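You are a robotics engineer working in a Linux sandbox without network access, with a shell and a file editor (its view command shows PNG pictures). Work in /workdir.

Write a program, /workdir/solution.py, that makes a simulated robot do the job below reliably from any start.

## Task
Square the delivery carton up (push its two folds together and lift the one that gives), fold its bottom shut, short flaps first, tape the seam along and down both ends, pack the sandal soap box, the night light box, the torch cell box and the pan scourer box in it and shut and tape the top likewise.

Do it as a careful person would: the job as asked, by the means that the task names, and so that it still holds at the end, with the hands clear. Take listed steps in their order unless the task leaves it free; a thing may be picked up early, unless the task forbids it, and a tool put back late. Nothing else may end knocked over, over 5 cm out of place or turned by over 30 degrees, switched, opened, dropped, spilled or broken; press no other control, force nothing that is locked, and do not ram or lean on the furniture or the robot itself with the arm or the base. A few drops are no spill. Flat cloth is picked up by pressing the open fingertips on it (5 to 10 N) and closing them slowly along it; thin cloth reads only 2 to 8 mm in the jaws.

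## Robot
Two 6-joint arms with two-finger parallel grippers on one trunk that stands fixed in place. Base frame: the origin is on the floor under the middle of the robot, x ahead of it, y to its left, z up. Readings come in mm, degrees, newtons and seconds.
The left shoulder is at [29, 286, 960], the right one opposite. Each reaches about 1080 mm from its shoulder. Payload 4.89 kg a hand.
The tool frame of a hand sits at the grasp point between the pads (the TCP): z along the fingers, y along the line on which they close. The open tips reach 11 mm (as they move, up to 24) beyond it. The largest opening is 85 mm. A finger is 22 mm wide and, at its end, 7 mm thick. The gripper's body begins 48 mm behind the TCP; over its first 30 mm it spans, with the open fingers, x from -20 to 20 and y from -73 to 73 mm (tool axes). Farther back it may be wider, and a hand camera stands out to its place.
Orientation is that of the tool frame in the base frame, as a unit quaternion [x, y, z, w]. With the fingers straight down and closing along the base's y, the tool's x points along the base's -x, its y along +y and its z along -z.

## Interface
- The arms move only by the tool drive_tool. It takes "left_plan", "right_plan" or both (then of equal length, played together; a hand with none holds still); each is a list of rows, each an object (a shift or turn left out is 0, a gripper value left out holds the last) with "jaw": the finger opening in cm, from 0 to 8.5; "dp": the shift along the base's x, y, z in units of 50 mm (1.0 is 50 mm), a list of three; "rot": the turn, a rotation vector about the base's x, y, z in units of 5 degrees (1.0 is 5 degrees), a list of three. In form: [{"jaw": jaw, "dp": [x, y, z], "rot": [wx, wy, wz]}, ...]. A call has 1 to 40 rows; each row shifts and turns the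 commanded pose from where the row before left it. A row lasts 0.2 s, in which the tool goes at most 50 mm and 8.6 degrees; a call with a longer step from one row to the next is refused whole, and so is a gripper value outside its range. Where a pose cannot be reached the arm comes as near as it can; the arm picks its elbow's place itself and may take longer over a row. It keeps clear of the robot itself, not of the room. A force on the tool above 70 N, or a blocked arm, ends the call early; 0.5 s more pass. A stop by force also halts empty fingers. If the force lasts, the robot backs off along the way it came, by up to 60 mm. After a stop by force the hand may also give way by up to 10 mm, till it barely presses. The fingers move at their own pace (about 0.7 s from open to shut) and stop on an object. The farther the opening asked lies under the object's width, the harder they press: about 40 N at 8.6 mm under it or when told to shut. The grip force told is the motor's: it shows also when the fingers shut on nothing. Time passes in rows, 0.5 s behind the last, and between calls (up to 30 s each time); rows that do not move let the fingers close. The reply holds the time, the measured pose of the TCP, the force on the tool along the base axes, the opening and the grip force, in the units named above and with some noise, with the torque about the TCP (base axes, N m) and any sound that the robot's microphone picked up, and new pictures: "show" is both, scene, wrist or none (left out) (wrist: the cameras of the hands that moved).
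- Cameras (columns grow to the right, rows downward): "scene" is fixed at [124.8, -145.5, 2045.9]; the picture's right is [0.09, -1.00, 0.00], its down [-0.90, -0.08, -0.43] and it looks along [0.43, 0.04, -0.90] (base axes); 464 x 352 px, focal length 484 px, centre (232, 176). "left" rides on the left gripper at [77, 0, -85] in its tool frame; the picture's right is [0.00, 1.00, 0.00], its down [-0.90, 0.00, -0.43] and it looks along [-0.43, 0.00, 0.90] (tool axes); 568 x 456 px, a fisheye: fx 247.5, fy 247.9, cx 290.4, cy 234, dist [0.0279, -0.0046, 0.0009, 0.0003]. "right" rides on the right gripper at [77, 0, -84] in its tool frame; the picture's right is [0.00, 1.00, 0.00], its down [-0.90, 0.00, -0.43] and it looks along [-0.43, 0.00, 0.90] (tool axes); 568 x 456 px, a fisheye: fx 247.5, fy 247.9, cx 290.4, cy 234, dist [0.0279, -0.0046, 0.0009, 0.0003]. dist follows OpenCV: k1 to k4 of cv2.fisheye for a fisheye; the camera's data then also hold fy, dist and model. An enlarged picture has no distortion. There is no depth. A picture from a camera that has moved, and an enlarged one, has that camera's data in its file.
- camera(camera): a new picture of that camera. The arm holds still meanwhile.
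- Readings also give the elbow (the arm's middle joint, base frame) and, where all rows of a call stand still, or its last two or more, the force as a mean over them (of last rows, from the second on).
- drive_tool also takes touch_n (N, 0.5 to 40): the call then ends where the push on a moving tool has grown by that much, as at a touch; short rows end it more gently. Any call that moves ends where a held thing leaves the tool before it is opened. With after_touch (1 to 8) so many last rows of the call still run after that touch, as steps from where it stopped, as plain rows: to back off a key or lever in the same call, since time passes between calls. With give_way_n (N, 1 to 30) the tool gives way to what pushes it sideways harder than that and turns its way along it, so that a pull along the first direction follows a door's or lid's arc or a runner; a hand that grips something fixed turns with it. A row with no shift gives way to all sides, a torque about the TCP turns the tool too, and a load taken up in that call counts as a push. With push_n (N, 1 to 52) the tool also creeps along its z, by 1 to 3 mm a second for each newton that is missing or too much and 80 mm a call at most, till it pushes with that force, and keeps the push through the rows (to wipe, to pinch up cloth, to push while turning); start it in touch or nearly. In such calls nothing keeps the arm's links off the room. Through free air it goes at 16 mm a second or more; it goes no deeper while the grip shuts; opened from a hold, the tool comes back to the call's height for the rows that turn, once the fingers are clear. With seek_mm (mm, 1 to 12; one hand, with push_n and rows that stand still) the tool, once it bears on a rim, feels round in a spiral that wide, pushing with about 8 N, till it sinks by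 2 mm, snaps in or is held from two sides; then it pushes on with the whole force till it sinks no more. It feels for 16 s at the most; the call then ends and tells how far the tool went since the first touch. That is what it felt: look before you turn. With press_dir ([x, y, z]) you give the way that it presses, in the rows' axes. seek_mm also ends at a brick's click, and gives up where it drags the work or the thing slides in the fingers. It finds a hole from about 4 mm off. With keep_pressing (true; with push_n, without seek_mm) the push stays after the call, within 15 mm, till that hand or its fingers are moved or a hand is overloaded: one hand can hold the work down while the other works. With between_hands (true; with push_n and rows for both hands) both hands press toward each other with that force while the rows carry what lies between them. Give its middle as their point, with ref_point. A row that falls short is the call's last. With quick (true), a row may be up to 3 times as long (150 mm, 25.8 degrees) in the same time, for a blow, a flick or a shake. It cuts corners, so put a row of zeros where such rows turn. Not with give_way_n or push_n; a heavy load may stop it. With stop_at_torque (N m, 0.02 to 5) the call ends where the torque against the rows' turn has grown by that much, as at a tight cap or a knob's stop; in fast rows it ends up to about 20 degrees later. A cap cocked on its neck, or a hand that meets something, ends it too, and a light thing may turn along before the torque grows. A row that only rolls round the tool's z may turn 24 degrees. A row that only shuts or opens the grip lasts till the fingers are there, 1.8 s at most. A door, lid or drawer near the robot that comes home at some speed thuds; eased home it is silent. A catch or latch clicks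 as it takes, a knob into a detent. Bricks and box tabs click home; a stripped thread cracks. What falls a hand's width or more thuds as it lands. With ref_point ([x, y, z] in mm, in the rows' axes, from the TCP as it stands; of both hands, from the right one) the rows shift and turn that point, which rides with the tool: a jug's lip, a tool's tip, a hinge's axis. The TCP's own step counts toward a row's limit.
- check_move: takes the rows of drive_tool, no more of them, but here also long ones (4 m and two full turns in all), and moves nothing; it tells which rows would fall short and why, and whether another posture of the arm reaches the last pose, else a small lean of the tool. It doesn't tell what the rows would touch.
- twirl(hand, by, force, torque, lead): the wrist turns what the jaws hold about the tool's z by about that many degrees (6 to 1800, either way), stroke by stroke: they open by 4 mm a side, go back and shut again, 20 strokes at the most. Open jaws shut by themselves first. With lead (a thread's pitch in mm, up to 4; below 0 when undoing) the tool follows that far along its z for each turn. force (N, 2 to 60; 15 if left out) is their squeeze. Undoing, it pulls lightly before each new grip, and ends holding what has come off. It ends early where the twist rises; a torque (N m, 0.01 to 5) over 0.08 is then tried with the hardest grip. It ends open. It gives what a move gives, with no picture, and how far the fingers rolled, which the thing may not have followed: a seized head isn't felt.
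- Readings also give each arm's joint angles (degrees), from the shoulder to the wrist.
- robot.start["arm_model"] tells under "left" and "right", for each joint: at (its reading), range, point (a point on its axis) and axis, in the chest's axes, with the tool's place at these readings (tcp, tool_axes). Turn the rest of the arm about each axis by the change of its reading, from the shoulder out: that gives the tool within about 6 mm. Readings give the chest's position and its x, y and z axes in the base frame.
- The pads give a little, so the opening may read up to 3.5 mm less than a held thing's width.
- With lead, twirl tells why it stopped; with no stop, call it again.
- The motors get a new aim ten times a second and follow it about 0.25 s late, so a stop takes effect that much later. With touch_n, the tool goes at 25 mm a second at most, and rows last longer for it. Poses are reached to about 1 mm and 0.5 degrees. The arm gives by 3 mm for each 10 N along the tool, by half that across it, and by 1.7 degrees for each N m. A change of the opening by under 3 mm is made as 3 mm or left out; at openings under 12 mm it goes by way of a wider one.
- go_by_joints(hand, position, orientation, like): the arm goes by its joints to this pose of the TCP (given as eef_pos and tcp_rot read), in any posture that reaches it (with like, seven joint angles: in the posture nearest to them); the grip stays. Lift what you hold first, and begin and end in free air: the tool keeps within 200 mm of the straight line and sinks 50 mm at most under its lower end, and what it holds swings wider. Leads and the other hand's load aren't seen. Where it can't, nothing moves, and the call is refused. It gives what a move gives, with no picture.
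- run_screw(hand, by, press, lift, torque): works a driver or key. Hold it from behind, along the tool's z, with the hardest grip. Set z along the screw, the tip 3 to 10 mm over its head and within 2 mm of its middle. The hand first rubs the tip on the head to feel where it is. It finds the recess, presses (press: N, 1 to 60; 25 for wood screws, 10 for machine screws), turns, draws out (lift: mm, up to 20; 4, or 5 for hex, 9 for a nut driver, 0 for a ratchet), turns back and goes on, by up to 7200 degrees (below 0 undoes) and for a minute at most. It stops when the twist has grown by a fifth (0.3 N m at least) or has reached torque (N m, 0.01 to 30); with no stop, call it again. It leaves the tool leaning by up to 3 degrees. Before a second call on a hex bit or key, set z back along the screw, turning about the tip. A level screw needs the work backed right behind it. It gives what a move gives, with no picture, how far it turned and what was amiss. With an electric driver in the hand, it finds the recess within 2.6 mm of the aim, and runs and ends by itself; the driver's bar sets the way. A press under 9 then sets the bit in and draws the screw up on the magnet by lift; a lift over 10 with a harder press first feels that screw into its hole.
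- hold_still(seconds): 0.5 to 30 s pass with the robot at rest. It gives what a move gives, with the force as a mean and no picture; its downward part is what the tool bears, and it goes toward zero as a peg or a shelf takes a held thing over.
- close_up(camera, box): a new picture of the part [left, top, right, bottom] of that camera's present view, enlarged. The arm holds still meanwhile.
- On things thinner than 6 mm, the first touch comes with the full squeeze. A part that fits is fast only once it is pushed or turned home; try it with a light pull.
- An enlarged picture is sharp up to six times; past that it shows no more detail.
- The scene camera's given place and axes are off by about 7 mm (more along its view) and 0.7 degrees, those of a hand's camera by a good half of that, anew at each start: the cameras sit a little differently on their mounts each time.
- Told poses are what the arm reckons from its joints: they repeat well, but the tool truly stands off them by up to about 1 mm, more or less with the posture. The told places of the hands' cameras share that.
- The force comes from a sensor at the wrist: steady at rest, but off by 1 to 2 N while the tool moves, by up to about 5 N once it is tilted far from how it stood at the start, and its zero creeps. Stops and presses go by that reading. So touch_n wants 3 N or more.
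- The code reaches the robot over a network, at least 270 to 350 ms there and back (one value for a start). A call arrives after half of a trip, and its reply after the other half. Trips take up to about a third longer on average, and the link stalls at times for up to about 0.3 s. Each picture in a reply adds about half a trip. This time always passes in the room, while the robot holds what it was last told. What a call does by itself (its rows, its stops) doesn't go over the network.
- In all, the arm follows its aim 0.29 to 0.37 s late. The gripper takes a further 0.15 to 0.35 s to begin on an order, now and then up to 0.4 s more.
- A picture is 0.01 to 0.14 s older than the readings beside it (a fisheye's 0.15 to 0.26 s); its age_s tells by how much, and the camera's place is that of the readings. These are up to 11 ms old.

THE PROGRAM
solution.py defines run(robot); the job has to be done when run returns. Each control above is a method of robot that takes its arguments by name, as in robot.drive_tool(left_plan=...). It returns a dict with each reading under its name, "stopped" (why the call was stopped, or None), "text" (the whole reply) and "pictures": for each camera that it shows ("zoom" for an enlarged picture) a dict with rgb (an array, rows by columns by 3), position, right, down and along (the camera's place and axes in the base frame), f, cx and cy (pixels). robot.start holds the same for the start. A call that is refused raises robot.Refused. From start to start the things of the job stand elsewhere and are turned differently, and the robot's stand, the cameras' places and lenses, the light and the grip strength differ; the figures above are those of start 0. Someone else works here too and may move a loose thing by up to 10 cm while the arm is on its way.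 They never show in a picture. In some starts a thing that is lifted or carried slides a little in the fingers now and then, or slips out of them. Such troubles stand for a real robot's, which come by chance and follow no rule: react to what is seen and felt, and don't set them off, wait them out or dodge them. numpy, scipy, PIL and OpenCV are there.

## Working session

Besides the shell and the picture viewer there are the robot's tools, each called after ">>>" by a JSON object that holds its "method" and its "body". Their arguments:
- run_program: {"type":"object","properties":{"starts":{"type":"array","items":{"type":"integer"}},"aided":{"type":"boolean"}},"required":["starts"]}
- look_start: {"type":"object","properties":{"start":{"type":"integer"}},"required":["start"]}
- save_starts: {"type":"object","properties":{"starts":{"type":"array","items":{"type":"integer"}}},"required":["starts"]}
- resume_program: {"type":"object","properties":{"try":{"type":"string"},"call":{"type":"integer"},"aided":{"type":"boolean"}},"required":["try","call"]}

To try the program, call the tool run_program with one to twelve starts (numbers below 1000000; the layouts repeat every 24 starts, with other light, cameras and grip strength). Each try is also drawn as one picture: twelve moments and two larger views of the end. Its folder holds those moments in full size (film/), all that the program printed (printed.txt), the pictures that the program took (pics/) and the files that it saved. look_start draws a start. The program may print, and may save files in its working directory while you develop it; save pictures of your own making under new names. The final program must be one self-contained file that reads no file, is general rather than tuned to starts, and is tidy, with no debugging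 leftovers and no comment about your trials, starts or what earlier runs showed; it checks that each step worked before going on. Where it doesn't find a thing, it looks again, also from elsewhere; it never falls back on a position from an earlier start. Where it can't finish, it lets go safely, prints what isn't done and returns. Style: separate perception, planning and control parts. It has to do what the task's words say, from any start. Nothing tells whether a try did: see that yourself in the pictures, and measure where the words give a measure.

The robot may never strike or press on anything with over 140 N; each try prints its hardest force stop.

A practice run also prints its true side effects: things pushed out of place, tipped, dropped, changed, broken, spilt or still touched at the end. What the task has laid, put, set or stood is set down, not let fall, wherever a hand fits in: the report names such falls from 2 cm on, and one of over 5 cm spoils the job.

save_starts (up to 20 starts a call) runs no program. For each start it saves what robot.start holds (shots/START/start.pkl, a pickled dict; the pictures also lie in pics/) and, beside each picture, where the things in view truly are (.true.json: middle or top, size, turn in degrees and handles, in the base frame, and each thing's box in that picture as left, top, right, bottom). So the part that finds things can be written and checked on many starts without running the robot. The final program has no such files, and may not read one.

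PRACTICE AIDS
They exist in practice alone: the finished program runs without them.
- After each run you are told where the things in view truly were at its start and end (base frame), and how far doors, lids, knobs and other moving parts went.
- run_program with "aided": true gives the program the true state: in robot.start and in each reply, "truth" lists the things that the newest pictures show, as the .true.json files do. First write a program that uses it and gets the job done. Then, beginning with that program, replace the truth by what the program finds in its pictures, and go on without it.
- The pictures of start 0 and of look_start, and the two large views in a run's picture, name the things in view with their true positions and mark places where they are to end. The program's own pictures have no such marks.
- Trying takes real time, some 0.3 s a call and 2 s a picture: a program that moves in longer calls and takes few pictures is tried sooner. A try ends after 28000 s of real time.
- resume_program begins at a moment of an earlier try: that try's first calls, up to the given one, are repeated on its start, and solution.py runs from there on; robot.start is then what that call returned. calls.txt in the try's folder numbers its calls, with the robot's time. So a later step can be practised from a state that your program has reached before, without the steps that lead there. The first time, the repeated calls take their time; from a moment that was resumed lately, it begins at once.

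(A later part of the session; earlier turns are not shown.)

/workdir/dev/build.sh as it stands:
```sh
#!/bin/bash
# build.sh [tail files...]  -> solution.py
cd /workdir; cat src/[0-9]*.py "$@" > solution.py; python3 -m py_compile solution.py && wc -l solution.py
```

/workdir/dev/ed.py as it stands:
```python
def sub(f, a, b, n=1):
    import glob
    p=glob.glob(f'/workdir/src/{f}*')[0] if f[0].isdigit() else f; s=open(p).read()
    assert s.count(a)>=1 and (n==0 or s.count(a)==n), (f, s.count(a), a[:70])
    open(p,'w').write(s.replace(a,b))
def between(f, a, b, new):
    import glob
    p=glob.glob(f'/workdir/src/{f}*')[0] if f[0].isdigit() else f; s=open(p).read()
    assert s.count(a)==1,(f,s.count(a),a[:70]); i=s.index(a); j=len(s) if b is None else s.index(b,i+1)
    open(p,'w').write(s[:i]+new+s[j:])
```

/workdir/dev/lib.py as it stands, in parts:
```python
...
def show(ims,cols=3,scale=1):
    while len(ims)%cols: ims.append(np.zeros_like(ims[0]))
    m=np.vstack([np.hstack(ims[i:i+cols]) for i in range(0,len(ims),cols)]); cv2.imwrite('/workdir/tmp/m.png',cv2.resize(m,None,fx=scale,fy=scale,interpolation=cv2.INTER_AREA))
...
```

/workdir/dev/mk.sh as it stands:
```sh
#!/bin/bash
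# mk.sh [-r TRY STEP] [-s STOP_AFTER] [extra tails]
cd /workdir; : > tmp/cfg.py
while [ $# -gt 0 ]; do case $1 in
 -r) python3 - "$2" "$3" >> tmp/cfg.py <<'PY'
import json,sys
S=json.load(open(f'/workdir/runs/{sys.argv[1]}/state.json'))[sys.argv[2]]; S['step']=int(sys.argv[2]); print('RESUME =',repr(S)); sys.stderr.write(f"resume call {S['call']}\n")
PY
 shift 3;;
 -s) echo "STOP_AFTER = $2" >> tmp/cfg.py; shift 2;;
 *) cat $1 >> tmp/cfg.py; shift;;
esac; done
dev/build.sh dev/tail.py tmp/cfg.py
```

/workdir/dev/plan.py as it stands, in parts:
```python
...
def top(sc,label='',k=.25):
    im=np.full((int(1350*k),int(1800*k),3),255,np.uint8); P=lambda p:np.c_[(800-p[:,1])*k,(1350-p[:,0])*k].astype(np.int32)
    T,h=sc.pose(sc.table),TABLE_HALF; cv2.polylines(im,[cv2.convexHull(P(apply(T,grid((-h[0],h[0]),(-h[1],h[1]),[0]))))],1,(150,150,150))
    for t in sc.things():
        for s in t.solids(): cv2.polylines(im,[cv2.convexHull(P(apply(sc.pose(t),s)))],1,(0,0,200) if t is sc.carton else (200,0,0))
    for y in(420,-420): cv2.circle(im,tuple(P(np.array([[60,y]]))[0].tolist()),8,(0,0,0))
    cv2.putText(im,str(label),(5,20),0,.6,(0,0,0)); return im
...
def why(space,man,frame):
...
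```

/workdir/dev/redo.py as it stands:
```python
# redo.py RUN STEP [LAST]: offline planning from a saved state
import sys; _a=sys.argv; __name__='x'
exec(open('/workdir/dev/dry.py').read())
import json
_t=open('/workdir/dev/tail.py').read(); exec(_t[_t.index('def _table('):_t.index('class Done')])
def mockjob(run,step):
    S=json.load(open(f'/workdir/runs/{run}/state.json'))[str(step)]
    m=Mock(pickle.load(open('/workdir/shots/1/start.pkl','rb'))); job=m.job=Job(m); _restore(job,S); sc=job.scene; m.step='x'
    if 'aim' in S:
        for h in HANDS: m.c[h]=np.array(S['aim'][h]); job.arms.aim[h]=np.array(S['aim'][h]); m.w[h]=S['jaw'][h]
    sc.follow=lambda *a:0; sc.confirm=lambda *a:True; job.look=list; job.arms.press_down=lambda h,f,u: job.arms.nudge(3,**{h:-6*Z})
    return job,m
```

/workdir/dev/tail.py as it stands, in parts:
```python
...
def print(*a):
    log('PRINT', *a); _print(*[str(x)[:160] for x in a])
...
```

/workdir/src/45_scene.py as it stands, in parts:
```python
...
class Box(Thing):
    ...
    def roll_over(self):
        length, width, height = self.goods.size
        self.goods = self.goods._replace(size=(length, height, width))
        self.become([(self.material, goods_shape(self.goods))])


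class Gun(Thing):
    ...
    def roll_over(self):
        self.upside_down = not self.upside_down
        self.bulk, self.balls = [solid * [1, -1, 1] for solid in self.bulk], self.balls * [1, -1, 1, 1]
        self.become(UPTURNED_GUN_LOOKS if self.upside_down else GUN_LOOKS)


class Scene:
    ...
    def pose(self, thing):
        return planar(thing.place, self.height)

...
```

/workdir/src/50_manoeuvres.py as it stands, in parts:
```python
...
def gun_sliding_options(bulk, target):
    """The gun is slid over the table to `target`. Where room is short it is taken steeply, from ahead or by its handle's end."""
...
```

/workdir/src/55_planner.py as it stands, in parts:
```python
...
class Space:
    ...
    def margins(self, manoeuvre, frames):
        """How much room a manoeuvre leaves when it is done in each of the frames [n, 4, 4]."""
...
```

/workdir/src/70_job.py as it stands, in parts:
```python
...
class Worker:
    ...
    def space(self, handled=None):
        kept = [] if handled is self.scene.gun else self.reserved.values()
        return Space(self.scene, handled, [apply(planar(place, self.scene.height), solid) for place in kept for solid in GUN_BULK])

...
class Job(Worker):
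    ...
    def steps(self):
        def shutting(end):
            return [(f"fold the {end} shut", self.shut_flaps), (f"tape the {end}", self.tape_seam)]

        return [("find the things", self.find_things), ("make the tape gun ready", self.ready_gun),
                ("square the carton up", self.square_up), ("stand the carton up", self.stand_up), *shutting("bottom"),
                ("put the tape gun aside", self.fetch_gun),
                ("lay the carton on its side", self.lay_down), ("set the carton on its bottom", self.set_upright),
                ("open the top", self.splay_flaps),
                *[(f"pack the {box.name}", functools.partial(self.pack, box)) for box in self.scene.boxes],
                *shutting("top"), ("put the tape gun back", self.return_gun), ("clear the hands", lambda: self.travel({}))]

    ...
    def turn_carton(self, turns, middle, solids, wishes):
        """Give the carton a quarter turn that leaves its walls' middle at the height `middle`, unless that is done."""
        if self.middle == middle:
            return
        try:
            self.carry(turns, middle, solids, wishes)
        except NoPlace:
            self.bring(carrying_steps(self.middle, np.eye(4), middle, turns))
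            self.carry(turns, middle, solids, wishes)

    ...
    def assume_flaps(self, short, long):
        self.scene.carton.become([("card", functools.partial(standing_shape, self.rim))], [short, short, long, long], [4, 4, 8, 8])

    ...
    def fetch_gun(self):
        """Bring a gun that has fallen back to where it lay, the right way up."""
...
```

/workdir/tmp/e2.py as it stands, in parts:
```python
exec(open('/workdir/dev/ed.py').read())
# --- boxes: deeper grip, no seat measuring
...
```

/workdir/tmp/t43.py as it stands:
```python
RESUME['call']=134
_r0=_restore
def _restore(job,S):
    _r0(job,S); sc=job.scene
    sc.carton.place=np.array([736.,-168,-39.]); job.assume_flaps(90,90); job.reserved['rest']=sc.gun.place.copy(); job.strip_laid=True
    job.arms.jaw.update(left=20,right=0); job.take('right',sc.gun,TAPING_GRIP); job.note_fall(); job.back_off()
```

```bash
cd /workdir && cat > tmp/v2.py <<'E'
exec(open('/workdir/dev/rv.py').read())
job,m=mockjob('042_start43',5); sc=job.scene
sc.carton.place=np.array([734,-170,-38.]); job.assume_flaps(90,90); rest=sc.gun.place.copy()
sc.gun.place=np.array([944,-220,132.]); sc.gun.roll_over()
job.reserved['rest']=rest
ims=[top(sc,0,.35)]
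try: job.fetch_gun()
except Failed as e: print(e)
print(sc.carton.place, sc.gun.place, m.worst)
ims.append(top(sc,1,.35)); show(ims,2)
sp=job.space(sc.gun); F=sc.pose(sc.gun)
for o in gun_sliding_options(sc.gun.bulk,np.eye(4)):
    print(sp.margins(o,F[None]), why(sp,o,F))
E
OMP_NUM_THREADS=1 python3 tmp/v2.py; cat src/20_robot.py
```

```text
there is no place to work on the tape gun
[ 728.5 -238.9  -50. ] [ 944. -220.  132.] {'room': (13, 'x'), 'links': (126, 'x'), 'leaflet': (291, 'x'), 'tray': (65, 'x'), 'table': (105, 'x')}
[-95.5] {'rroom': (-96, 'hover'), 'r:tape gu': (5, 'slide')}
[-48.] {'rroom': (-48, 'hover'), 'r:tape gu': (5, 'slide')}
[-9.] {'r:tape gu': (5, 'slide')}
[-143.3] {'rroom': (-143, 'leave'), 'r:tape gu': (5, 'slide')}
[-49.5] {'rroom': (-50, 'hover'), 'r:tape gu': (5, 'slide')}
# ======================================================================================
# The robot's model: joints, and balls that cover each arm (the left mirrors the right)
# ======================================================================================
SHOULDER = np.array([60.0, -420.0, 960.0])
SIDESTEP, UPPER_ARM, FOREARM, WRIST, TOOL = 134.0, 425.0, 392.0, 100.0, 242.0
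JOINT_LOW = np.array([-120, -48, 12, -64, 12, -173])
JOINT_HIGH = np.array([120, 110, 158, 269, 145, 173])
MIRROR = {"left": np.array([1.0, -1.0, 1.0]), "right": np.ones(3)}


def tip_length(jaw):
    """How far the fingertips stand beyond the TCP."""
    return np.interp(jaw, [0, 20, 40, 52, 60, 70, 85], [24, 23.5, 21.7, 20, 18.5, 16, 11])


def inverse_kinematics(hand, pose):
    """Joint angles (elbow up) for poses, and the room left in reach and joint ranges, as mm."""
    x, z, tcp = (pose[..., :3, k] * MIRROR[hand] for k in (0, 2, 3))
    wrist = tcp - TOOL * z - SHOULDER
    radius = np.hypot(wrist[..., 0], wrist[..., 1])
    q1 = np.degrees(np.arctan2(wrist[..., 1], wrist[..., 0]) - np.arcsin(np.minimum(SIDESTEP / radius, 1)))
    ahead, side = heading(q1), heading(q1 + 90)
    link = unit(np.cross(z, side))
    end = wrist - WRIST * link
    out, up = dot(end, ahead), end[..., 2]
    span = np.hypot(out, up)
    q3 = np.arccos(np.clip((span ** 2 - UPPER_ARM ** 2 - FOREARM ** 2) / (2 * UPPER_ARM * FOREARM), -1, 1))
    q2 = np.arctan2(out, up) - np.arctan2(FOREARM * np.sin(q3), UPPER_ARM + FOREARM * np.cos(q3))
    q4 = q2 + q3 - np.arctan2(-link[..., 2], dot(link, ahead))
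    q5 = np.arccos(np.clip(dot(z, side), -1, 1))
    q6 = np.arctan2(dot(x, np.cross(link, z)), -dot(x, link))
    joints = np.concatenate([q1[..., None], np.degrees(np.stack([q2, q3, q4, q5, q6], -1))], -1)
    within = 4 * np.minimum(joints - JOINT_LOW, JOINT_HIGH - joints).min(-1)
    return joints, np.minimum.reduce([within, UPPER_ARM + FOREARM - 5 - span, radius - SIDESTEP - 15])


def forward_kinematics(hand, joints):
    """Tool poses for joint angles, and the points [..., 8, 3] between which the links run."""
    q1, q2, q3, q4, q5, q6 = np.moveaxis(np.asarray(joints, float)[..., None], -2, 0)
    ahead, side = heading(q1[..., 0]), heading(q1[..., 0] + 90)
    elbow = SHOULDER + UPPER_ARM * (ahead * sind(q2) + Z * cosd(q2))
    end = elbow + FOREARM * (ahead * sind(q2 + q3) + Z * cosd(q2 + q3))
    link = ahead * cosd(q2 + q3 - q4) - Z * sind(q2 + q3 - q4)
    z = side * cosd(q5) + np.cross(side, link) * sind(q5)
    x = -link * cosd(q6) + np.cross(link, z) * sind(q6)
    wrist = end + SIDESTEP * side + WRIST * link
    points = [SHOULDER + 138 * side, elbow + 138 * side, elbow + 7 * side, end + 7 * side,
              end + SIDESTEP * side, end + SIDESTEP * side - 18 * link, wrist,
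              0.96 * elbow + 0.04 * SHOULDER + 180 * side]
    mirror = MIRROR[hand]
    return pose_of((wrist + TOOL * z) * mirror, x * mirror, z * mirror), np.stack(points, -2) * mirror


LINKS = [(0, 1, 62, 60, 6), (7, 7, 58, 58, 1), (2, 3, 52, 42, 8), (3, 4, 42, 42, 3), (5, 6, 42, 42, 3)]
LINK_MIX = np.array([np.eye(8)[a] * (1 - t) + np.eye(8)[b] * t
                     for a, b, _, _, n in LINKS for t in np.linspace(0, 1, n)])
LINK_RADII = np.concatenate([np.linspace(ra, rb, n) for _, _, ra, rb, n in LINKS])
LINK_BULGES = np.r_[np.zeros(7), np.linspace(10, 25, 7), 40, np.full(6, 14), 22]  # the links' housings are not round
ARM = slice(0, len(LINK_RADII) + 2)
FINGERS = slice(len(LINK_RADII) + 9, len(LINK_RADII) + 15)
Body = namedtuple("Body", "centres radii joints room")


def hand_balls(jaw):
    """Wrist, camera, gripper body and fingers as rows of x, y, z, radius in the tool frame."""
    balls = [(0, 0, -258, 41), (0, 0, -200, 41), (0, 0, -140, 40), (0, 0, -85, 28), (81, 0, -98, 19),
             (52, 0, -110, 14), (-37, 0, -100, 19)]
    for depth, out, radius in ((-65, 42 + jaw / 7, 20), (-32, jaw / 2 + 15, 16), (-8, jaw / 2 + 5, 12),
                               (tip_length(jaw) - 10, jaw / 2 + 3, 11)):
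        balls += [(0, out, depth, radius), (0, -out, depth, radius)]
    return np.array(balls, float)


def ball_gaps(a, b, part_a=slice(None), part_b=slice(None)):
    """The gaps between the balls of two bodies (or of parts of them)."""
    pa, pb = a.centres[..., part_a, :], b.centres[..., part_b, :]
    squared = dot(pa, pa)[..., None] + dot(pb, pb)[..., None, :] - 2 * pa @ np.swapaxes(pb, -1, -2)
    return np.sqrt(np.maximum(squared, 0)) - a.radii[part_a, None] - b.radii[part_b]


def arms_gap(a, b, slack=0):
    """The room between two arms. The robot itself stops short of the other arm's links; `slack` is for the hands."""
    gaps = ball_gaps(a, b) - 17
    gaps[..., ARM.stop:, ARM.stop:] += 17 + slack
    return gaps.min((-1, -2))


def arm_body(hand, pose, jaw, load=None):
    """The arm's balls at tool poses, and its room toward its limits and the robot's own body."""
    joints, room = inverse_kinematics(hand, pose)
    local = hand_balls(jaw) if load is None else np.vstack([hand_balls(jaw), load])
    links = LINK_MIX @ forward_kinematics(hand, joints)[1]
    body = Body(np.concatenate([links, apply(pose, local[:, :3])], -2), np.r_[LINK_RADII, local[:, 3]], joints, None)
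    x, y, z = np.moveaxis(body.centres[..., 10:, :], -1, 0)
    plate = np.hypot(np.hypot(np.maximum(x - 185, 0), np.maximum(abs(y) - 540, 0)), np.maximum(z - 797, 0))
    column = np.hypot(np.hypot(x - SHOULDER[0], abs(y) + SHOULDER[1]), np.maximum(z - 965, 0)) - 88
    trunk = (np.minimum(plate, column) - body.radii[10:]).min(-1)
    folded = ball_gaps(body, body, slice(0, 4), slice(15, None)).min((-1, -2)) - 22
    return body._replace(room=np.minimum.reduce([room, trunk, folded]))
```

View /workdir/tmp/m.png

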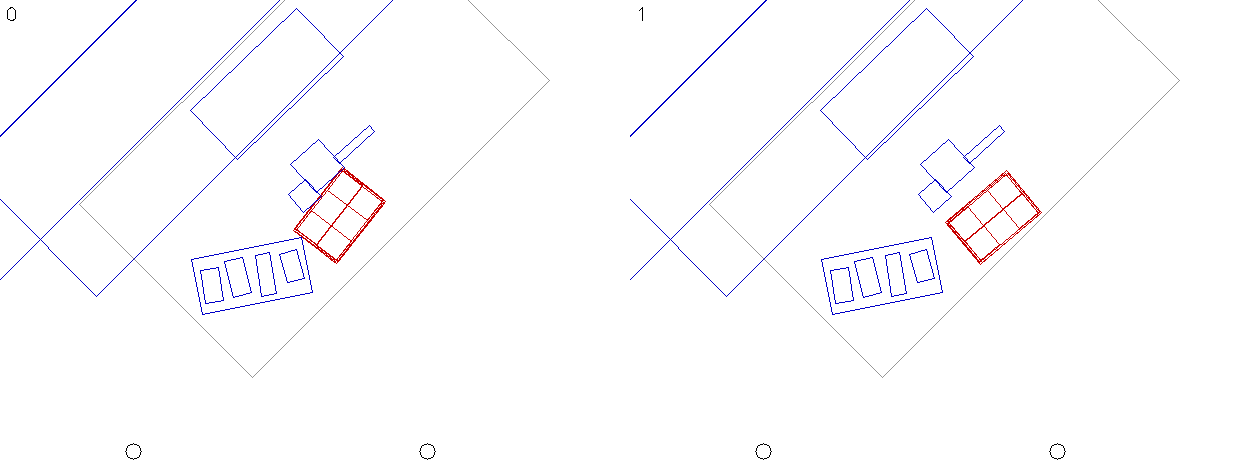

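```bash
cd /workdir && python3 - <<'E'
exec(open('/workdir/dev/ed.py').read())
sub('70','''                ("put the tape gun aside", self.fetch_gun),
''','')
sub('70','''        if self.middle == middle:
            return
        try:''','''        if self.middle == middle:
            return
        with contextlib.suppress(NoPlace):  # a fallen gun that cannot be reached yet may be once the carton is turned
            self.fetch_gun()
        try:''')
E
dev/mk.sh; cat > tmp/v2.py <<'E'
exec(open('/workdir/dev/rv.py').read())
job,m=mockjob('042_start43',5); sc=job.scene
sc.carton.place=np.array([734,-170,-38.]); job.assume_flaps(90,90); rest=sc.gun.place.copy()
sc.gun.place=np.array([944,-220,132.]); sc.gun.roll_over()
job.reserved['rest']=rest
ims=[top(sc,0,.3)]
for st in (job.lay_down,job.set_upright,job.ready_gun):
    try: st()
    except Failed as e: print(e)
    print(sc.carton.place, sc.gun.place, m.worst)
    ims.append(top(sc,1,.3))
show(ims,2)
E
OMP_NUM_THREADS=1 python3 tmp/v2.py; cat dev/dry.py
```

```text
2421 solution.py
[ 703.5 -263.9  -40. ] [ 944. -220.  132.] {'room': (1, 'x'), 'links': (54, 'x'), 'leaflet': (173, 'x'), 'tray': (65, 'x'), 'table': (105, 'x')}
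[ 753.5 -213.9  -60. ] [1030.  -456.5   46.1] {'room': (1, 'x'), 'links': (23, 'x'), 'leaflet': (102, 'x'), 'tray': (13, 'x'), 'table': (105, 'x')}
[ 753.5 -213.9  -60. ] [1030.  -456.5   46.1] {'room': (1, 'x'), 'links': (23, 'x'), 'leaflet': (102, 'x'), 'tray': (13, 'x'), 'table': (105, 'x')}
exec(open('/workdir/dev/lib.py').read())
class Mock:
    class Refused(Exception): pass
    def __init__(s,st):
        s.start=st; s.t=0; s.n=0; s.w={h:85. for h in HANDS}; s.job=None; s.worst={}
        s.c={h:Arms(s).measured(h) for h in HANDS}
    def reply(s,stop=None):
        d={'stopped':stop,'text':'','time_s':s.t,'pictures':{}}
        for h in HANDS:
            d[h+'_eef_pos']=s.c[h][:3,3]; d[h+'_tcp_rot']=Rotation.from_matrix(s.c[h][:3,:3]).as_quat(); d[h+'_ft_force']=[0,0,0]; d[h+'_width']=max(s.w[h],22 if s.w[h]==0 else 0); d[h+'_finger_force']=20
        # clamp force
        gap=np.linalg.norm(s.c['left'][:3,3]-s.c['right'][:3,3])
        if s.w['left']==70 and gap<260: u=unit(s.c['right'][:3,3]-s.c['left'][:3,3]); d['right_ft_force']=17*u; d['left_ft_force']=-17*u
        return d
    def note(s,k,v):
        if v<s.worst.get(k,(1e9,))[0]: s.worst[k]=(round(float(v)),s.step)
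    def drive_tool(s,left_plan=None,right_plan=None,touch_n=None,**kw):
        pl={h:v for h,v in(('left',left_plan),('right',right_plan)) if v}; s.n+=1; P={h:[] for h in HANDS}; stop=None
        assert len(set(map(len,pl.values())))==1 and max(map(len,pl.values()))<=40
        for i in range(len(next(iter(pl.values())))):
            for h,v in pl.items():
                r=v[i]; assert np.linalg.norm(r['dp'])<=1.001 and np.linalg.norm(r['rot'])<=1.72,r
                p=s.c[h][:3,3]+np.array(r['dp'])*50; s.c[h]=turn(np.array(r['rot'])*5)@s.c[h]; s.c[h][:3,3]=p; s.w[h]=r['jaw']*10
            for h in HANDS: P[h].append(s.c[h])
            s.t+=.2
            if touch_n and s.step.startswith('find') and min(s.c[h][2,3] for h in HANDS)<758.5: stop='changed by'; break
        s.t+=.9
        B={h:arm_body(h,np.array(P[h]),s.w[h]) for h in HANDS}
        s.note('room',min(b.room.min() for b in B.values()))
        s.note('links',arms_gap(B['left'],B['right'],99).min())
        sc=s.job.scene
        if sc.table.place is not None:
            for th in (sc.leaflet,sc.tray,sc.table):
                O=Obstacles([apply(sc.pose(th),x) for x in th.solids()])
                if not s.step.startswith('pack') or th is not sc.tray: s.note(th.name,min(O.gap(b.centres,b.radii).min() for b in B.values()))
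        return s.reply(stop)
    def hold_still(s,seconds): s.t+=seconds; return s.reply()
def dry(i,verbose=False):
    table,places=pickle.load(open(f'/workdir/tmp/layout{i}.pkl','rb'))
    m=Mock(pickle.load(open(f'/workdir/shots/{i}/start.pkl','rb'))); job=m.job=Job(m); sc=job.scene; m.pics=0
    def survey(v):
        sc.height=740; sc.table.place=_table(table)
        for x,p in zip([sc.carton,sc.gun,sc.tray,sc.leaflet]+sc.boxes,places): x.place=np.array(p,float)
        return []
    def look(c): m.pics+=len(c); return list(c)
    sc.survey=survey; sc.correct_height=lambda *a:None; sc.follow=lambda *a:0; sc.confirm=lambda *a:True; job.look=look
    job.arms.press_down=lambda h,f,u: job.arms.nudge(3,**{h:-2*Z})+0
    log=[]; choose=job.choose
    def ch(thing,options):
        plan,mg=job.space(thing).best(options,sc.pose(thing),job.arms.aim)
        if mg<5 and f'{m.step[:9]}:{list(plan.phases)[2 if len(plan.phases)>2 else 1]}={mg:.0f}' not in log: log.append(f'{m.step[:9]}:{list(plan.phases)[2 if len(plan.phases)>2 else 1]}={mg:.0f}')
        return choose(thing,options)
    job.choose=ch; t0=time.time(); pl=[]
    carry=job.carry
    def cr(turns,*a):
        carry(turns,*a); pl.append(m.step[:4]+('~' if turns==0 else '')+str(sc.carton.place.round().astype(int).tolist()).replace(' ',''))
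    job.carry=cr
    for name,step in job.steps():
        m.step=name; t1=time.time(); before=None if sc.carton.place is None else (sc.carton.place.copy(),sc.gun.place.copy())
        try: step()
        except Failed as e:
            print(i,'FAILED',name,e,pl,log,flush=True)
            if verbose: raise
            return job
        if before and abs(before[0]-sc.carton.place).max()>1 and name.startswith('squ'): pl.append(name[:4]+str(sc.carton.place.round().astype(int).tolist()).replace(' ',''))
        if before and abs(before[1]-sc.gun.place).max()>1 and name.startswith(('make','squ')): pl.append('GUN'+str((sc.gun.place-before[1]).round().astype(int).tolist()).replace(' ',''))
        if verbose: print(name,'%.0f %.0fs'%(m.t,time.time()-t1),flush=True)
    print(i,f'ok t{m.t:.0f} calls{m.n} pics{m.pics} cpu{time.time()-t0:.0f}',*pl,{k:(v[0],v[1][:9]) for k,v in m.worst.items() if v[0]<5},*log,flush=True)
    return job
gun_in_hand=lambda v,t,g:g
Scene.glance=lambda *a:False
untaped=lambda *a:[]
_d=Roller._drive
Roller._drive=lambda s,leg,step:(leg[3][-1,0],_d(s,leg,step)[1])
if __name__=='__main__':
    dry(int(sys.argv[1]),len(sys.argv)==2)
```

```bash
cd /workdir; dev/mk.sh -r 042_start43 5 -s 7 tmp/t43.py
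```

```text
2429 solution.pyresume call 68
```

>>> {"method": "resume_program", "body": {"try": "042_start43", "call": 134, "aided": true}}

```text
start 43: the program ran to its end; ended at 677 s after 55 calls; force stops 0; side effects: none; picture: runs/045_start43/film.png
truly, at the start (base frame, mm): delivery carton middle [785.0, -168.0, 742.0], turned -64.0 degrees; sandal soap box middle [590.0, -35.0, 760.0], turned 15.0 degrees; delivery carton inside top [745.0, -188.0, 818.0], turned -64.0 degrees; night light box middle [566.0, 39.0, 762.0], turned 10.0 degrees; torch cell box middle [558.0, 117.0, 758.0], turned 14.0 degrees; pan scourer box middle [534.0, 192.0, 763.0], turned 9.0 degrees; picking tray middle [562.0, 78.0, 747.0], turned 12.0 degrees; delivery carton back bottom flap middle [771.0, -342.0, 751.0], turned to 0.0 degrees (shut 90.0, open 0.0); delivery carton front bottom flap middle [705.0, -207.0, 742.0], turned to 0.0 degrees (shut 90.0, open 0.0); delivery carton left bottom flap middle [693.0, -174.0, 748.0], turned to 0.0 degrees (shut 90.0, open 0.0); delivery carton back wall middle [851.0, -303.0, 751.0], turned to 178.0 degrees (shut 90.0, open 0.0); delivery carton left wall middle [770.0, -137.0, 748.0], turned to 2.0 degrees (shut 90.0, open 0.0); delivery carton back top flap middle [931.0, -264.0, 751.0], turned to 0.0 degrees (shut 90.0, open 0.0); delivery carton front top flap middle [865.0, -129.0, 742.0], turned to 0.0 degrees (shut 90.0, open 0.0); delivery carton left top flap middle [846.0, -99.0, 748.0], turned to 0.0 degrees (shut 90.0, open 0.0)
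truly, at the end (base frame, mm): delivery carton middle [832.0, -151.0, 792.0], turned -60.0 degrees; sandal soap box middle [590.0, -35.0, 760.0], turned 15.0 degrees; delivery carton inside top [766.0, -189.0, 748.0], turned -60.0 degrees; night light box middle [566.0, 39.0, 762.0], turned 10.0 degrees; torch cell box middle [558.0, 117.0, 758.0], turned 14.0 degrees; pan scourer box middle [534.0, 192.0, 763.0], turned 9.0 degrees; delivery carton back top flap middle [700.0, -228.0, 881.0], turned to 0.9 degrees (shut 90.0, open 0.0); delivery carton left top flap middle [710.0, -93.0, 877.0], turned to -0.0 degrees (shut 90.0, open 0.0); delivery carton front top flap middle [832.0, -151.0, 881.0], turned to 0.8 degrees (shut 90.0, open 0.0); delivery carton back wall middle [699.0, -229.0, 792.0], turned to 90.7 degrees (shut 90.0, open 0.0); delivery carton right top flap middle [821.0, -287.0, 877.0], turned to -0.0 degrees (shut 90.0, open 0.0); delivery carton left wall middle [710.0, -93.0, 792.0], turned to 89.3 degrees (shut 90.0, open 0.0); delivery carton back bottom flap middle [733.0, -210.0, 742.0], turned to 90.4 degrees (shut 90.0, open 0.0); delivery carton right wall middle [821.0, -287.0, 792.0], turned to 89.3 degrees (shut 90.0, open 0.0); delivery carton left bottom flap middle [730.0, -126.0, 746.0], turned to 91.0 degrees (shut 90.0, open 0.0); delivery carton right bottom flap middle [802.0, -254.0, 747.0], turned to 91.6 degrees (shut 90.0, open 0.0)
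truly, parts that move: delivery carton back bottom flap turns from 90 (shut) to 0 (open) degrees: 0 at the start, 0 to 90.5 on the way, 90.4 at the end; delivery carton front bottom flap turns from 90 (shut) to 0 (open) degrees: 0 at the start, 0 to 90.3 on the way, 90.2 at the end; delivery carton left bottom flap turns from 90 (shut) to 0 (open) degrees: 0 at the start, 0 to 92.6 on the way, 91 at the end; delivery carton back wall turns from 90 (shut) to 0 (open) degrees: 178 at the start, 90.7 to 178 on the way, 90.7 at the end; delivery carton left wall turns from 90 (shut) to 0 (open) degrees: 2 at the start, 2 to 89.3 on the way, 89.3 at the end; delivery carton back top flap turns from 90 (shut) to 0 (open) degrees: 0 at the start, 0 to 0.9 on the way, 0.9 at the end; delivery carton front top flap turns from 90 (shut) to 0 (open) degrees: 0 at the start, 0 to 0.8 on the way, 0.8 at the end; delivery carton left top flap turns from 90 (shut) to 0 (open) degrees: 0 at the start, 0 to 0 on the way, -0 at the end
```

```bash
cd /workdir && cat runs/045_start43/printed.txt; cut -c1-200 runs/045_start43/log.txt | grep -v ' cam '
```

```text
  135 t456 back_off:1787 r4 R[1058.4 -427.4  897.7] F[ 1.5  0.3 -4.7] w22/43 
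  136 t459 back_off:1787 r5 R[1058.4 -427.7  938. ] F[ 1.9  0.7 -4.5] w22/43 
  137 t463 back_off:1787 r6 R[1058.3 -427.5  997.5] F[ 2.   0.5 -4.5] w22/43 
  138 t466 travel:1677 r9 L[ 429.8  329.5 1179.9] F[-0.1  0.7 -0.8] w85/0 R[ 879.6 -637.8  938.7] F[1.3 1.  0.1] w85/0 heard: thud 
  140 t468 travel:1677 r6 L[ 430.1  330.4 1180. ] F[-0.5  0.1 -0.4] w85/0 R[ 766.4 -582.9 1019.8] F[ 1.4  0.5 -0.4] w85/0 
    rediscover tape gun True [1119.  -604.2  173.5] True  TRUE [1119. -604.  761.  174.]
== 5 tape the bottom (call 141, t 468)
  142 t476 travel:1677 r14 L[ 606.6  -63.3 1129.6] F[ 0.   0.7 -0.6] w85/0 R[ 796.3 -343.7 1107.6] F[0.9 0.6 0.6] w85/0 
    locate carton [ 738.4 -166.8  -39.4   90.    90.    90.    90. ] share 0.96 moved 3.4 spread [0.4 0.4 0.2 4.  4.  8.  8. ] TRUE [ 689. -226.  866.  -39.]
== 6 lay the carton on its side (call 144, t 476)
    place for carton [ 763.4 -191.8  -80. ]
  145 t516 travel:1677 r40 L[604.7 -55.7 999.6] F[ 0.2  1.  -0.5] w70/0 R[ 866.  -294.4 1003.4] F[1.3 0.3 0.9] w70/0 
  146 t519 travel:1677 r10 L[595.6 -49.9 978.5] F[ 0.4  0.9 -0.5] w70/0 R[ 877.7 -284.7  982.7] F[ 1.9 -0.1  0.5] w70/0 
    locate carton [ 738.1 -166.9  -39.7   90.    90.    89.9   91.6] share 0.92 moved 0.8 spread [0.5 0.4 0.2 4.  4.  2.2 2.7] TRUE [ 689. -226.  866.  -39.]
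    confirm 0.8063509173397356 [ 738.3 -166.9  -39.6] [90.  90.  89.6 94.2]
    locate tape gun [1052.4 -531.8  153.8] share 0.16 moved 128.5 spread [15.   9.1  2.3] TRUE [1119. -604.  761.  174.]
    locate tray [559.7  80.3  11.8] share 0.22 moved 2.0 spread [1.3 0.8 0.7] TRUE [562.  78. 747.  12.]
    locate torch cell box [524.8 252.7 143. ] share 0.31 moved 156.8 spread [15.1 11.7  4.7] TRUE [558. 117. 758.  14.]
    locate night light box [565.8  41.5   9.1] share 0.12 moved 0.7 spread [1.5 5.5 6.3] TRUE [566.  39. 762.  10.]
    locate sandal soap box [588.8 -34.5  14.5] share 0.37 moved 1.4 spread [1.  1.  1.9] TRUE [590. -35. 760.  15.]
    locate pan scourer box [533.9 194.1   8.6] share 0.00 moved 0.0 spread [25. 25. 12.] TRUE [534. 192. 763.   9.]
  149 t527 carry:1938 r7 L[618.4 -67.9 868.5] F[-0.2  0.5 -0.3] w70/0 R[ 854.1 -266.6  873.7] F[1.9 0.3 1. ] w70/0 
  150 t529 carry:1941 r5 L[633.8 -80.7 868.2] F[-0.6  1.  -1.2] w70/0 R[ 839.1 -255.2  873.1] F[2.3 0.4 0.5] w70/0 
  151 t532 carry:1942 r7 L[636.  -83.4 868.4] F[-13.2   9.4  -0.3] w71/4 R[ 836.8 -254.   875.6] F[14.4 -9.   0.5] w70/2 
  152 t535 carry:1946 r14 L[740.9 -61.8 892.7] F[-3.7 14.  -1.8] w71/4 R[ 783.6 -321.7  899.5] F[  5.7 -13.    0. ] w70/2 
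  153 t537 carry:1947 r4 L[740.8 -61.4 868.2] F[-3.4 13.4  1.2] w71/4 R[ 782.9 -321.3  874. ] F[  6.  -13.8   1.2] w70/3 
  154 t538 carry:1948 r6 L[738.1 -51.3 867.6] F[ 0.9 -0.2 -0.9] w70/0 R[ 784.6 -331.7  872.4] F[1.4 0.6 0.2] w70/0 stopped in row 4 (left hand): the held thing left the tool; the comman
  155 t540 carry:1948 r3 L[736.8 -39.9 867. ] F[ 1.2  0.  -0.6] w70/0 R[ 786.3 -342.8  872.4] F[2.  0.6 0.2] w70/0 
  156 t542 carry:1949 r5 L[731.9 -10.6 977. ] F[ 0.3  0.3 -1.1] w70/0 R[ 791.9 -372.1  982.3] F[ 2.1  0.4 -0.3] w70/0 
  157 t546 travel:1677 r14 L[ 609.3 -147.  1069.7] F[ 0.1  0.5 -0.8] w85/0 R[ 708.6 -246.6 1114.6] F[ 1.7  0.5 -0.1] w85/0 
    locate carton [ 763.9 -189.7  -79.8   90.    90.    89.6   95.8] share 0.88 moved 2.4 spread [0.3 0.4 0.2 4.  4.  8.  7.5] TRUE [ 687. -205.  866.  -79.]
    place for carton [ 713.9 -214.7  -70. ]
  160 t578 travel:1677 r40 L[734.1  -8.1 998. ] F[ 2.1 -1.3 -0.9] w70/0 R[ 801.4 -337.8 1012. ] F[1.8 0.5 0.8] w70/0 
  161 t581 travel:1677 r9 L[733.5  -7.9 977.2] F[ 2.6 -1.3 -1.4] w70/0 R[ 797.3 -370.9  977.8] F[2.2 1.2 1.3] w70/0 
    locate carton [ 763.9 -190.9  -79.8   90.    90.    87.9   97.1] share 0.90 moved 1.3 spread [0.3 0.6 0.2 4.  4.  1.4 7.3] TRUE [ 687. -205.  866.  -79.]
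    confirm 1.2816545049973624 [ 763.9 -190.1  -79.8] [90.  90.  87.8 97.7]
    locate tape gun [1119.  -604.2  173.5] share 0.00 moved 0.0 spread [25. 25. 12.] TRUE [1119. -604.  761.  174.]
    locate tray [563.   83.3  10.9] share 0.32 moved 4.4 spread [1.1 1.4 0.5] TRUE [562.  78. 747.  12.]
    locate torch cell box [405.  244.7 232.2] share 0.31 moved 211.8 spread [5.4 5.6 7.1] TRUE [558. 117. 758.  14.]
    locate night light box [565.9  40.4   9.4] share 0.23 moved 0.5 spread [3.5 7.4 8.8] TRUE [566.  39. 762.  10.]
    locate sandal soap box [593.3 -32.   12.6] share 0.23 moved 5.2 spread [1.3 1.5 3.2] TRUE [590. -35. 760.  15.]
  164 t589 carry:1938 r7 L[738.  -38.2 867.8] F[ 2.1  0.  -0.9] w70/0 R[ 792.2 -342.   868.2] F[2.4 0.3 1.3] w70/0 
  165 t591 carry:1941 r5 L[741.4 -56.9 868.2] F[ 1.5  0.  -1.7] w70/0 R[ 788.  -323.   868.1] F[2.6 0.3 0.8] w70/0 
  166 t593 carry:1942 r7 L[743.5 -59.7 866.9] F[-1.3 13.1 -0.8] w71/4 R[ 789.3 -320.5  868.4] F[  5.6 -13.5  -0.6] w71/4 
  167 t602 carry:1946 r40 L[670.2 -90.8 916.1] F[-6.  15.3 -2.2] w72/5 R[ 756.7 -340.6  917.9] F[  9.8 -13.8   0.4] w71/5 
  168 t606 carry:1947 r13 L[669.7 -90.6 821.5] F[-6.7 15.2  3.3] w72/6 R[ 756.4 -340.7  821.1] F[ 11.  -15.4   2.2] w71/5 
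  169 t607 carry:1948 r6 L[665.6 -81.9 820.2] F[ 0.5  0.3 -0.1] w70/0 R[ 759.8 -349.4  818.7] F[3.5 1.3 0.2] w70/0 stopped in row 4 (left hand): the held thing left the tool; the comman
  170 t609 carry:1948 r3 L[661.  -69.8 819.3] F[ 1.1  0.5 -0.6] w70/0 R[ 765.  -360.3  818.3] F[3.  1.9 0.6] w70/0 
  171 t611 carry:1949 r5 L[649.5 -41.6 928.6] F[ 0.7 -0.2 -0.7] w70/0 R[ 775.1 -388.   928.2] F[3.2 1.3 0.2] w70/0 
  172 t615 travel:1677 r10 L[ 593.1 -157.5 1019.6] F[ 0.1  0.8 -0.8] w85/0 R[ 702.4 -356.4 1019.1] F[1.8 0.6 0.1] w85/0 
    locate carton [ 715.2 -214.2  -70. ] share 0.91 moved 1.4 spread [0.4 0.3 0.2] TRUE [ 714. -214.  742.  -70.]
    locate torch cell box [558.  120.  194.8] share 0.00 moved 0.0 spread [25. 25. 12.] TRUE [558. 117. 758.  14.]
    locate pan scourer box [533.9 194.1   8.6] share 0.00 moved 0.0 spread [25. 25. 12.] TRUE [534. 192. 763.   9.]
== 7 set the carton on its bottom (call 174, t 615)
    place for carton [ 765.2 -189.2  -60. ]
  175 t641 travel:1677 r29 L[659.6 -40.1 931. ] F[ 2.2 -1.3 -1.1] w70/0 R[ 780.7 -384.3  935. ] F[1.4 1.1 1.1] w70/0 
    locate carton [ 714.9 -211.5  -71.1] share 0.86 moved 4.3 spread [0.4 0.6 0.3] TRUE [ 714. -214.  742.  -70.]
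    confirm 4.345362040186942 [ 715.1 -213.5  -70.5] []
    locate tape gun [1122.6 -588.5  163.6] share 0.25 moved 31.3 spread [24.8 20.6  7.3] TRUE [1119. -604.  761.  174.]
    locate tray [565.2  83.   11. ] share 0.16 moved 5.5 spread [2.3 1.6 1.1] TRUE [562.  78. 747.  12.]
    locate torch cell box [558.  120.  194.8] share 0.00 moved 0.0 spread [25. 25. 12.] TRUE [558. 117. 758.  14.]
    locate night light box [567.2  41.    9.8] share 0.29 moved 1.5 spread [1.5 0.7 1.1] TRUE [566.  39. 762.  10.]
    locate sandal soap box [589.2 -32.9  14.3] share 0.35 moved 2.0 spread [0.7 1.1 2.1] TRUE [590. -35. 760.  15.]
    locate pan scourer box [533.9 194.1   8.6] share 0.00 moved 0.0 spread [25. 25. 12.] TRUE [534. 192. 763.   9.]
  178 t649 carry:1938 r7 L[671.4 -67.  820.9] F[ 2.4 -1.  -1.1] w70/0 R[ 769.3 -356.7  825.8] F[1.5 0.1 1.5] w70/0 
  179 t651 carry:1941 r5 L[677.8 -85.2 820.6] F[ 2.4 -0.5 -1.3] w70/0 R[ 762.5 -338.2  825.7] F[1.5 0.3 1.1] w70/0 
  180 t653 carry:1942 r7 L[680.4 -88.1 820.9] F[-3.5 14.2 -0.8] w71/2 R[ 761.9 -336.8  825.8] F[  6.8 -14.9   0.8] w70/2 
  181 t662 carry:1946 r40 L[697.3 -78.  922.4] F[-7.8 15.8 -1.4] w71/2 R[ 817.5 -310.6  920.6] F[ 10.5 -14.5  -0.1] w70/3 
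  182 t664 carry:1946 r3 L[698.8 -77.7 921.9] F[-8.2 16.4 -0.9] w71/2 R[ 823.  -308.2  919.5] F[ 11.  -14.4  -0.4] w71/3 
  183 t668 carry:1947 r16 L[699.4 -77.9 800.9] F[-8.8 16.1  3.3] w71/4 R[ 824.  -308.1  796.9] F[ 12.4 -15.5   1.7] w71/4 
  184 t669 carry:1948 r6 L[693.  -69.  798.9] F[ 0.1 -0.1 -0.5] w70/0 R[ 829.9 -315.1  795.2] F[2.8 1.4 0. ] w70/0 stopped in row 4 (left hand): the held thing left the tool; the comman
  185 t671 carry:1948 r3 L[686.5 -58.1 799.5] F[-0.2  0.3 -0.4] w70/0 R[ 835.6 -325.1  795.6] F[ 3.   1.5 -0.2] w70/0 
  186 t673 carry:1949 r5 L[671.1 -32.2 909.3] F[ 0.8 -0.1 -0.3] w70/0 R[ 850.3 -351.1  905.5] F[ 3.2  1.2 -0.1] w70/0 
  187 t676 travel:1677 r10 L[ 710.8 -134.2 1073.3] F[ 0.7  1.1 -0.9] w85/0 R[ 611.  -234.5 1029. ] F[ 1.8  0.6 -0.2] w85/0 
    locate carton [ 766.3 -189.1  -60.3    0.8    0.5    0.5    1.6] share 0.94 moved 1.5 spread [0.4 0.4 0.2 0.8 0.6 0.5 0.6] TRUE [ 832. -151.  792.  -60.]
STOPPED
```

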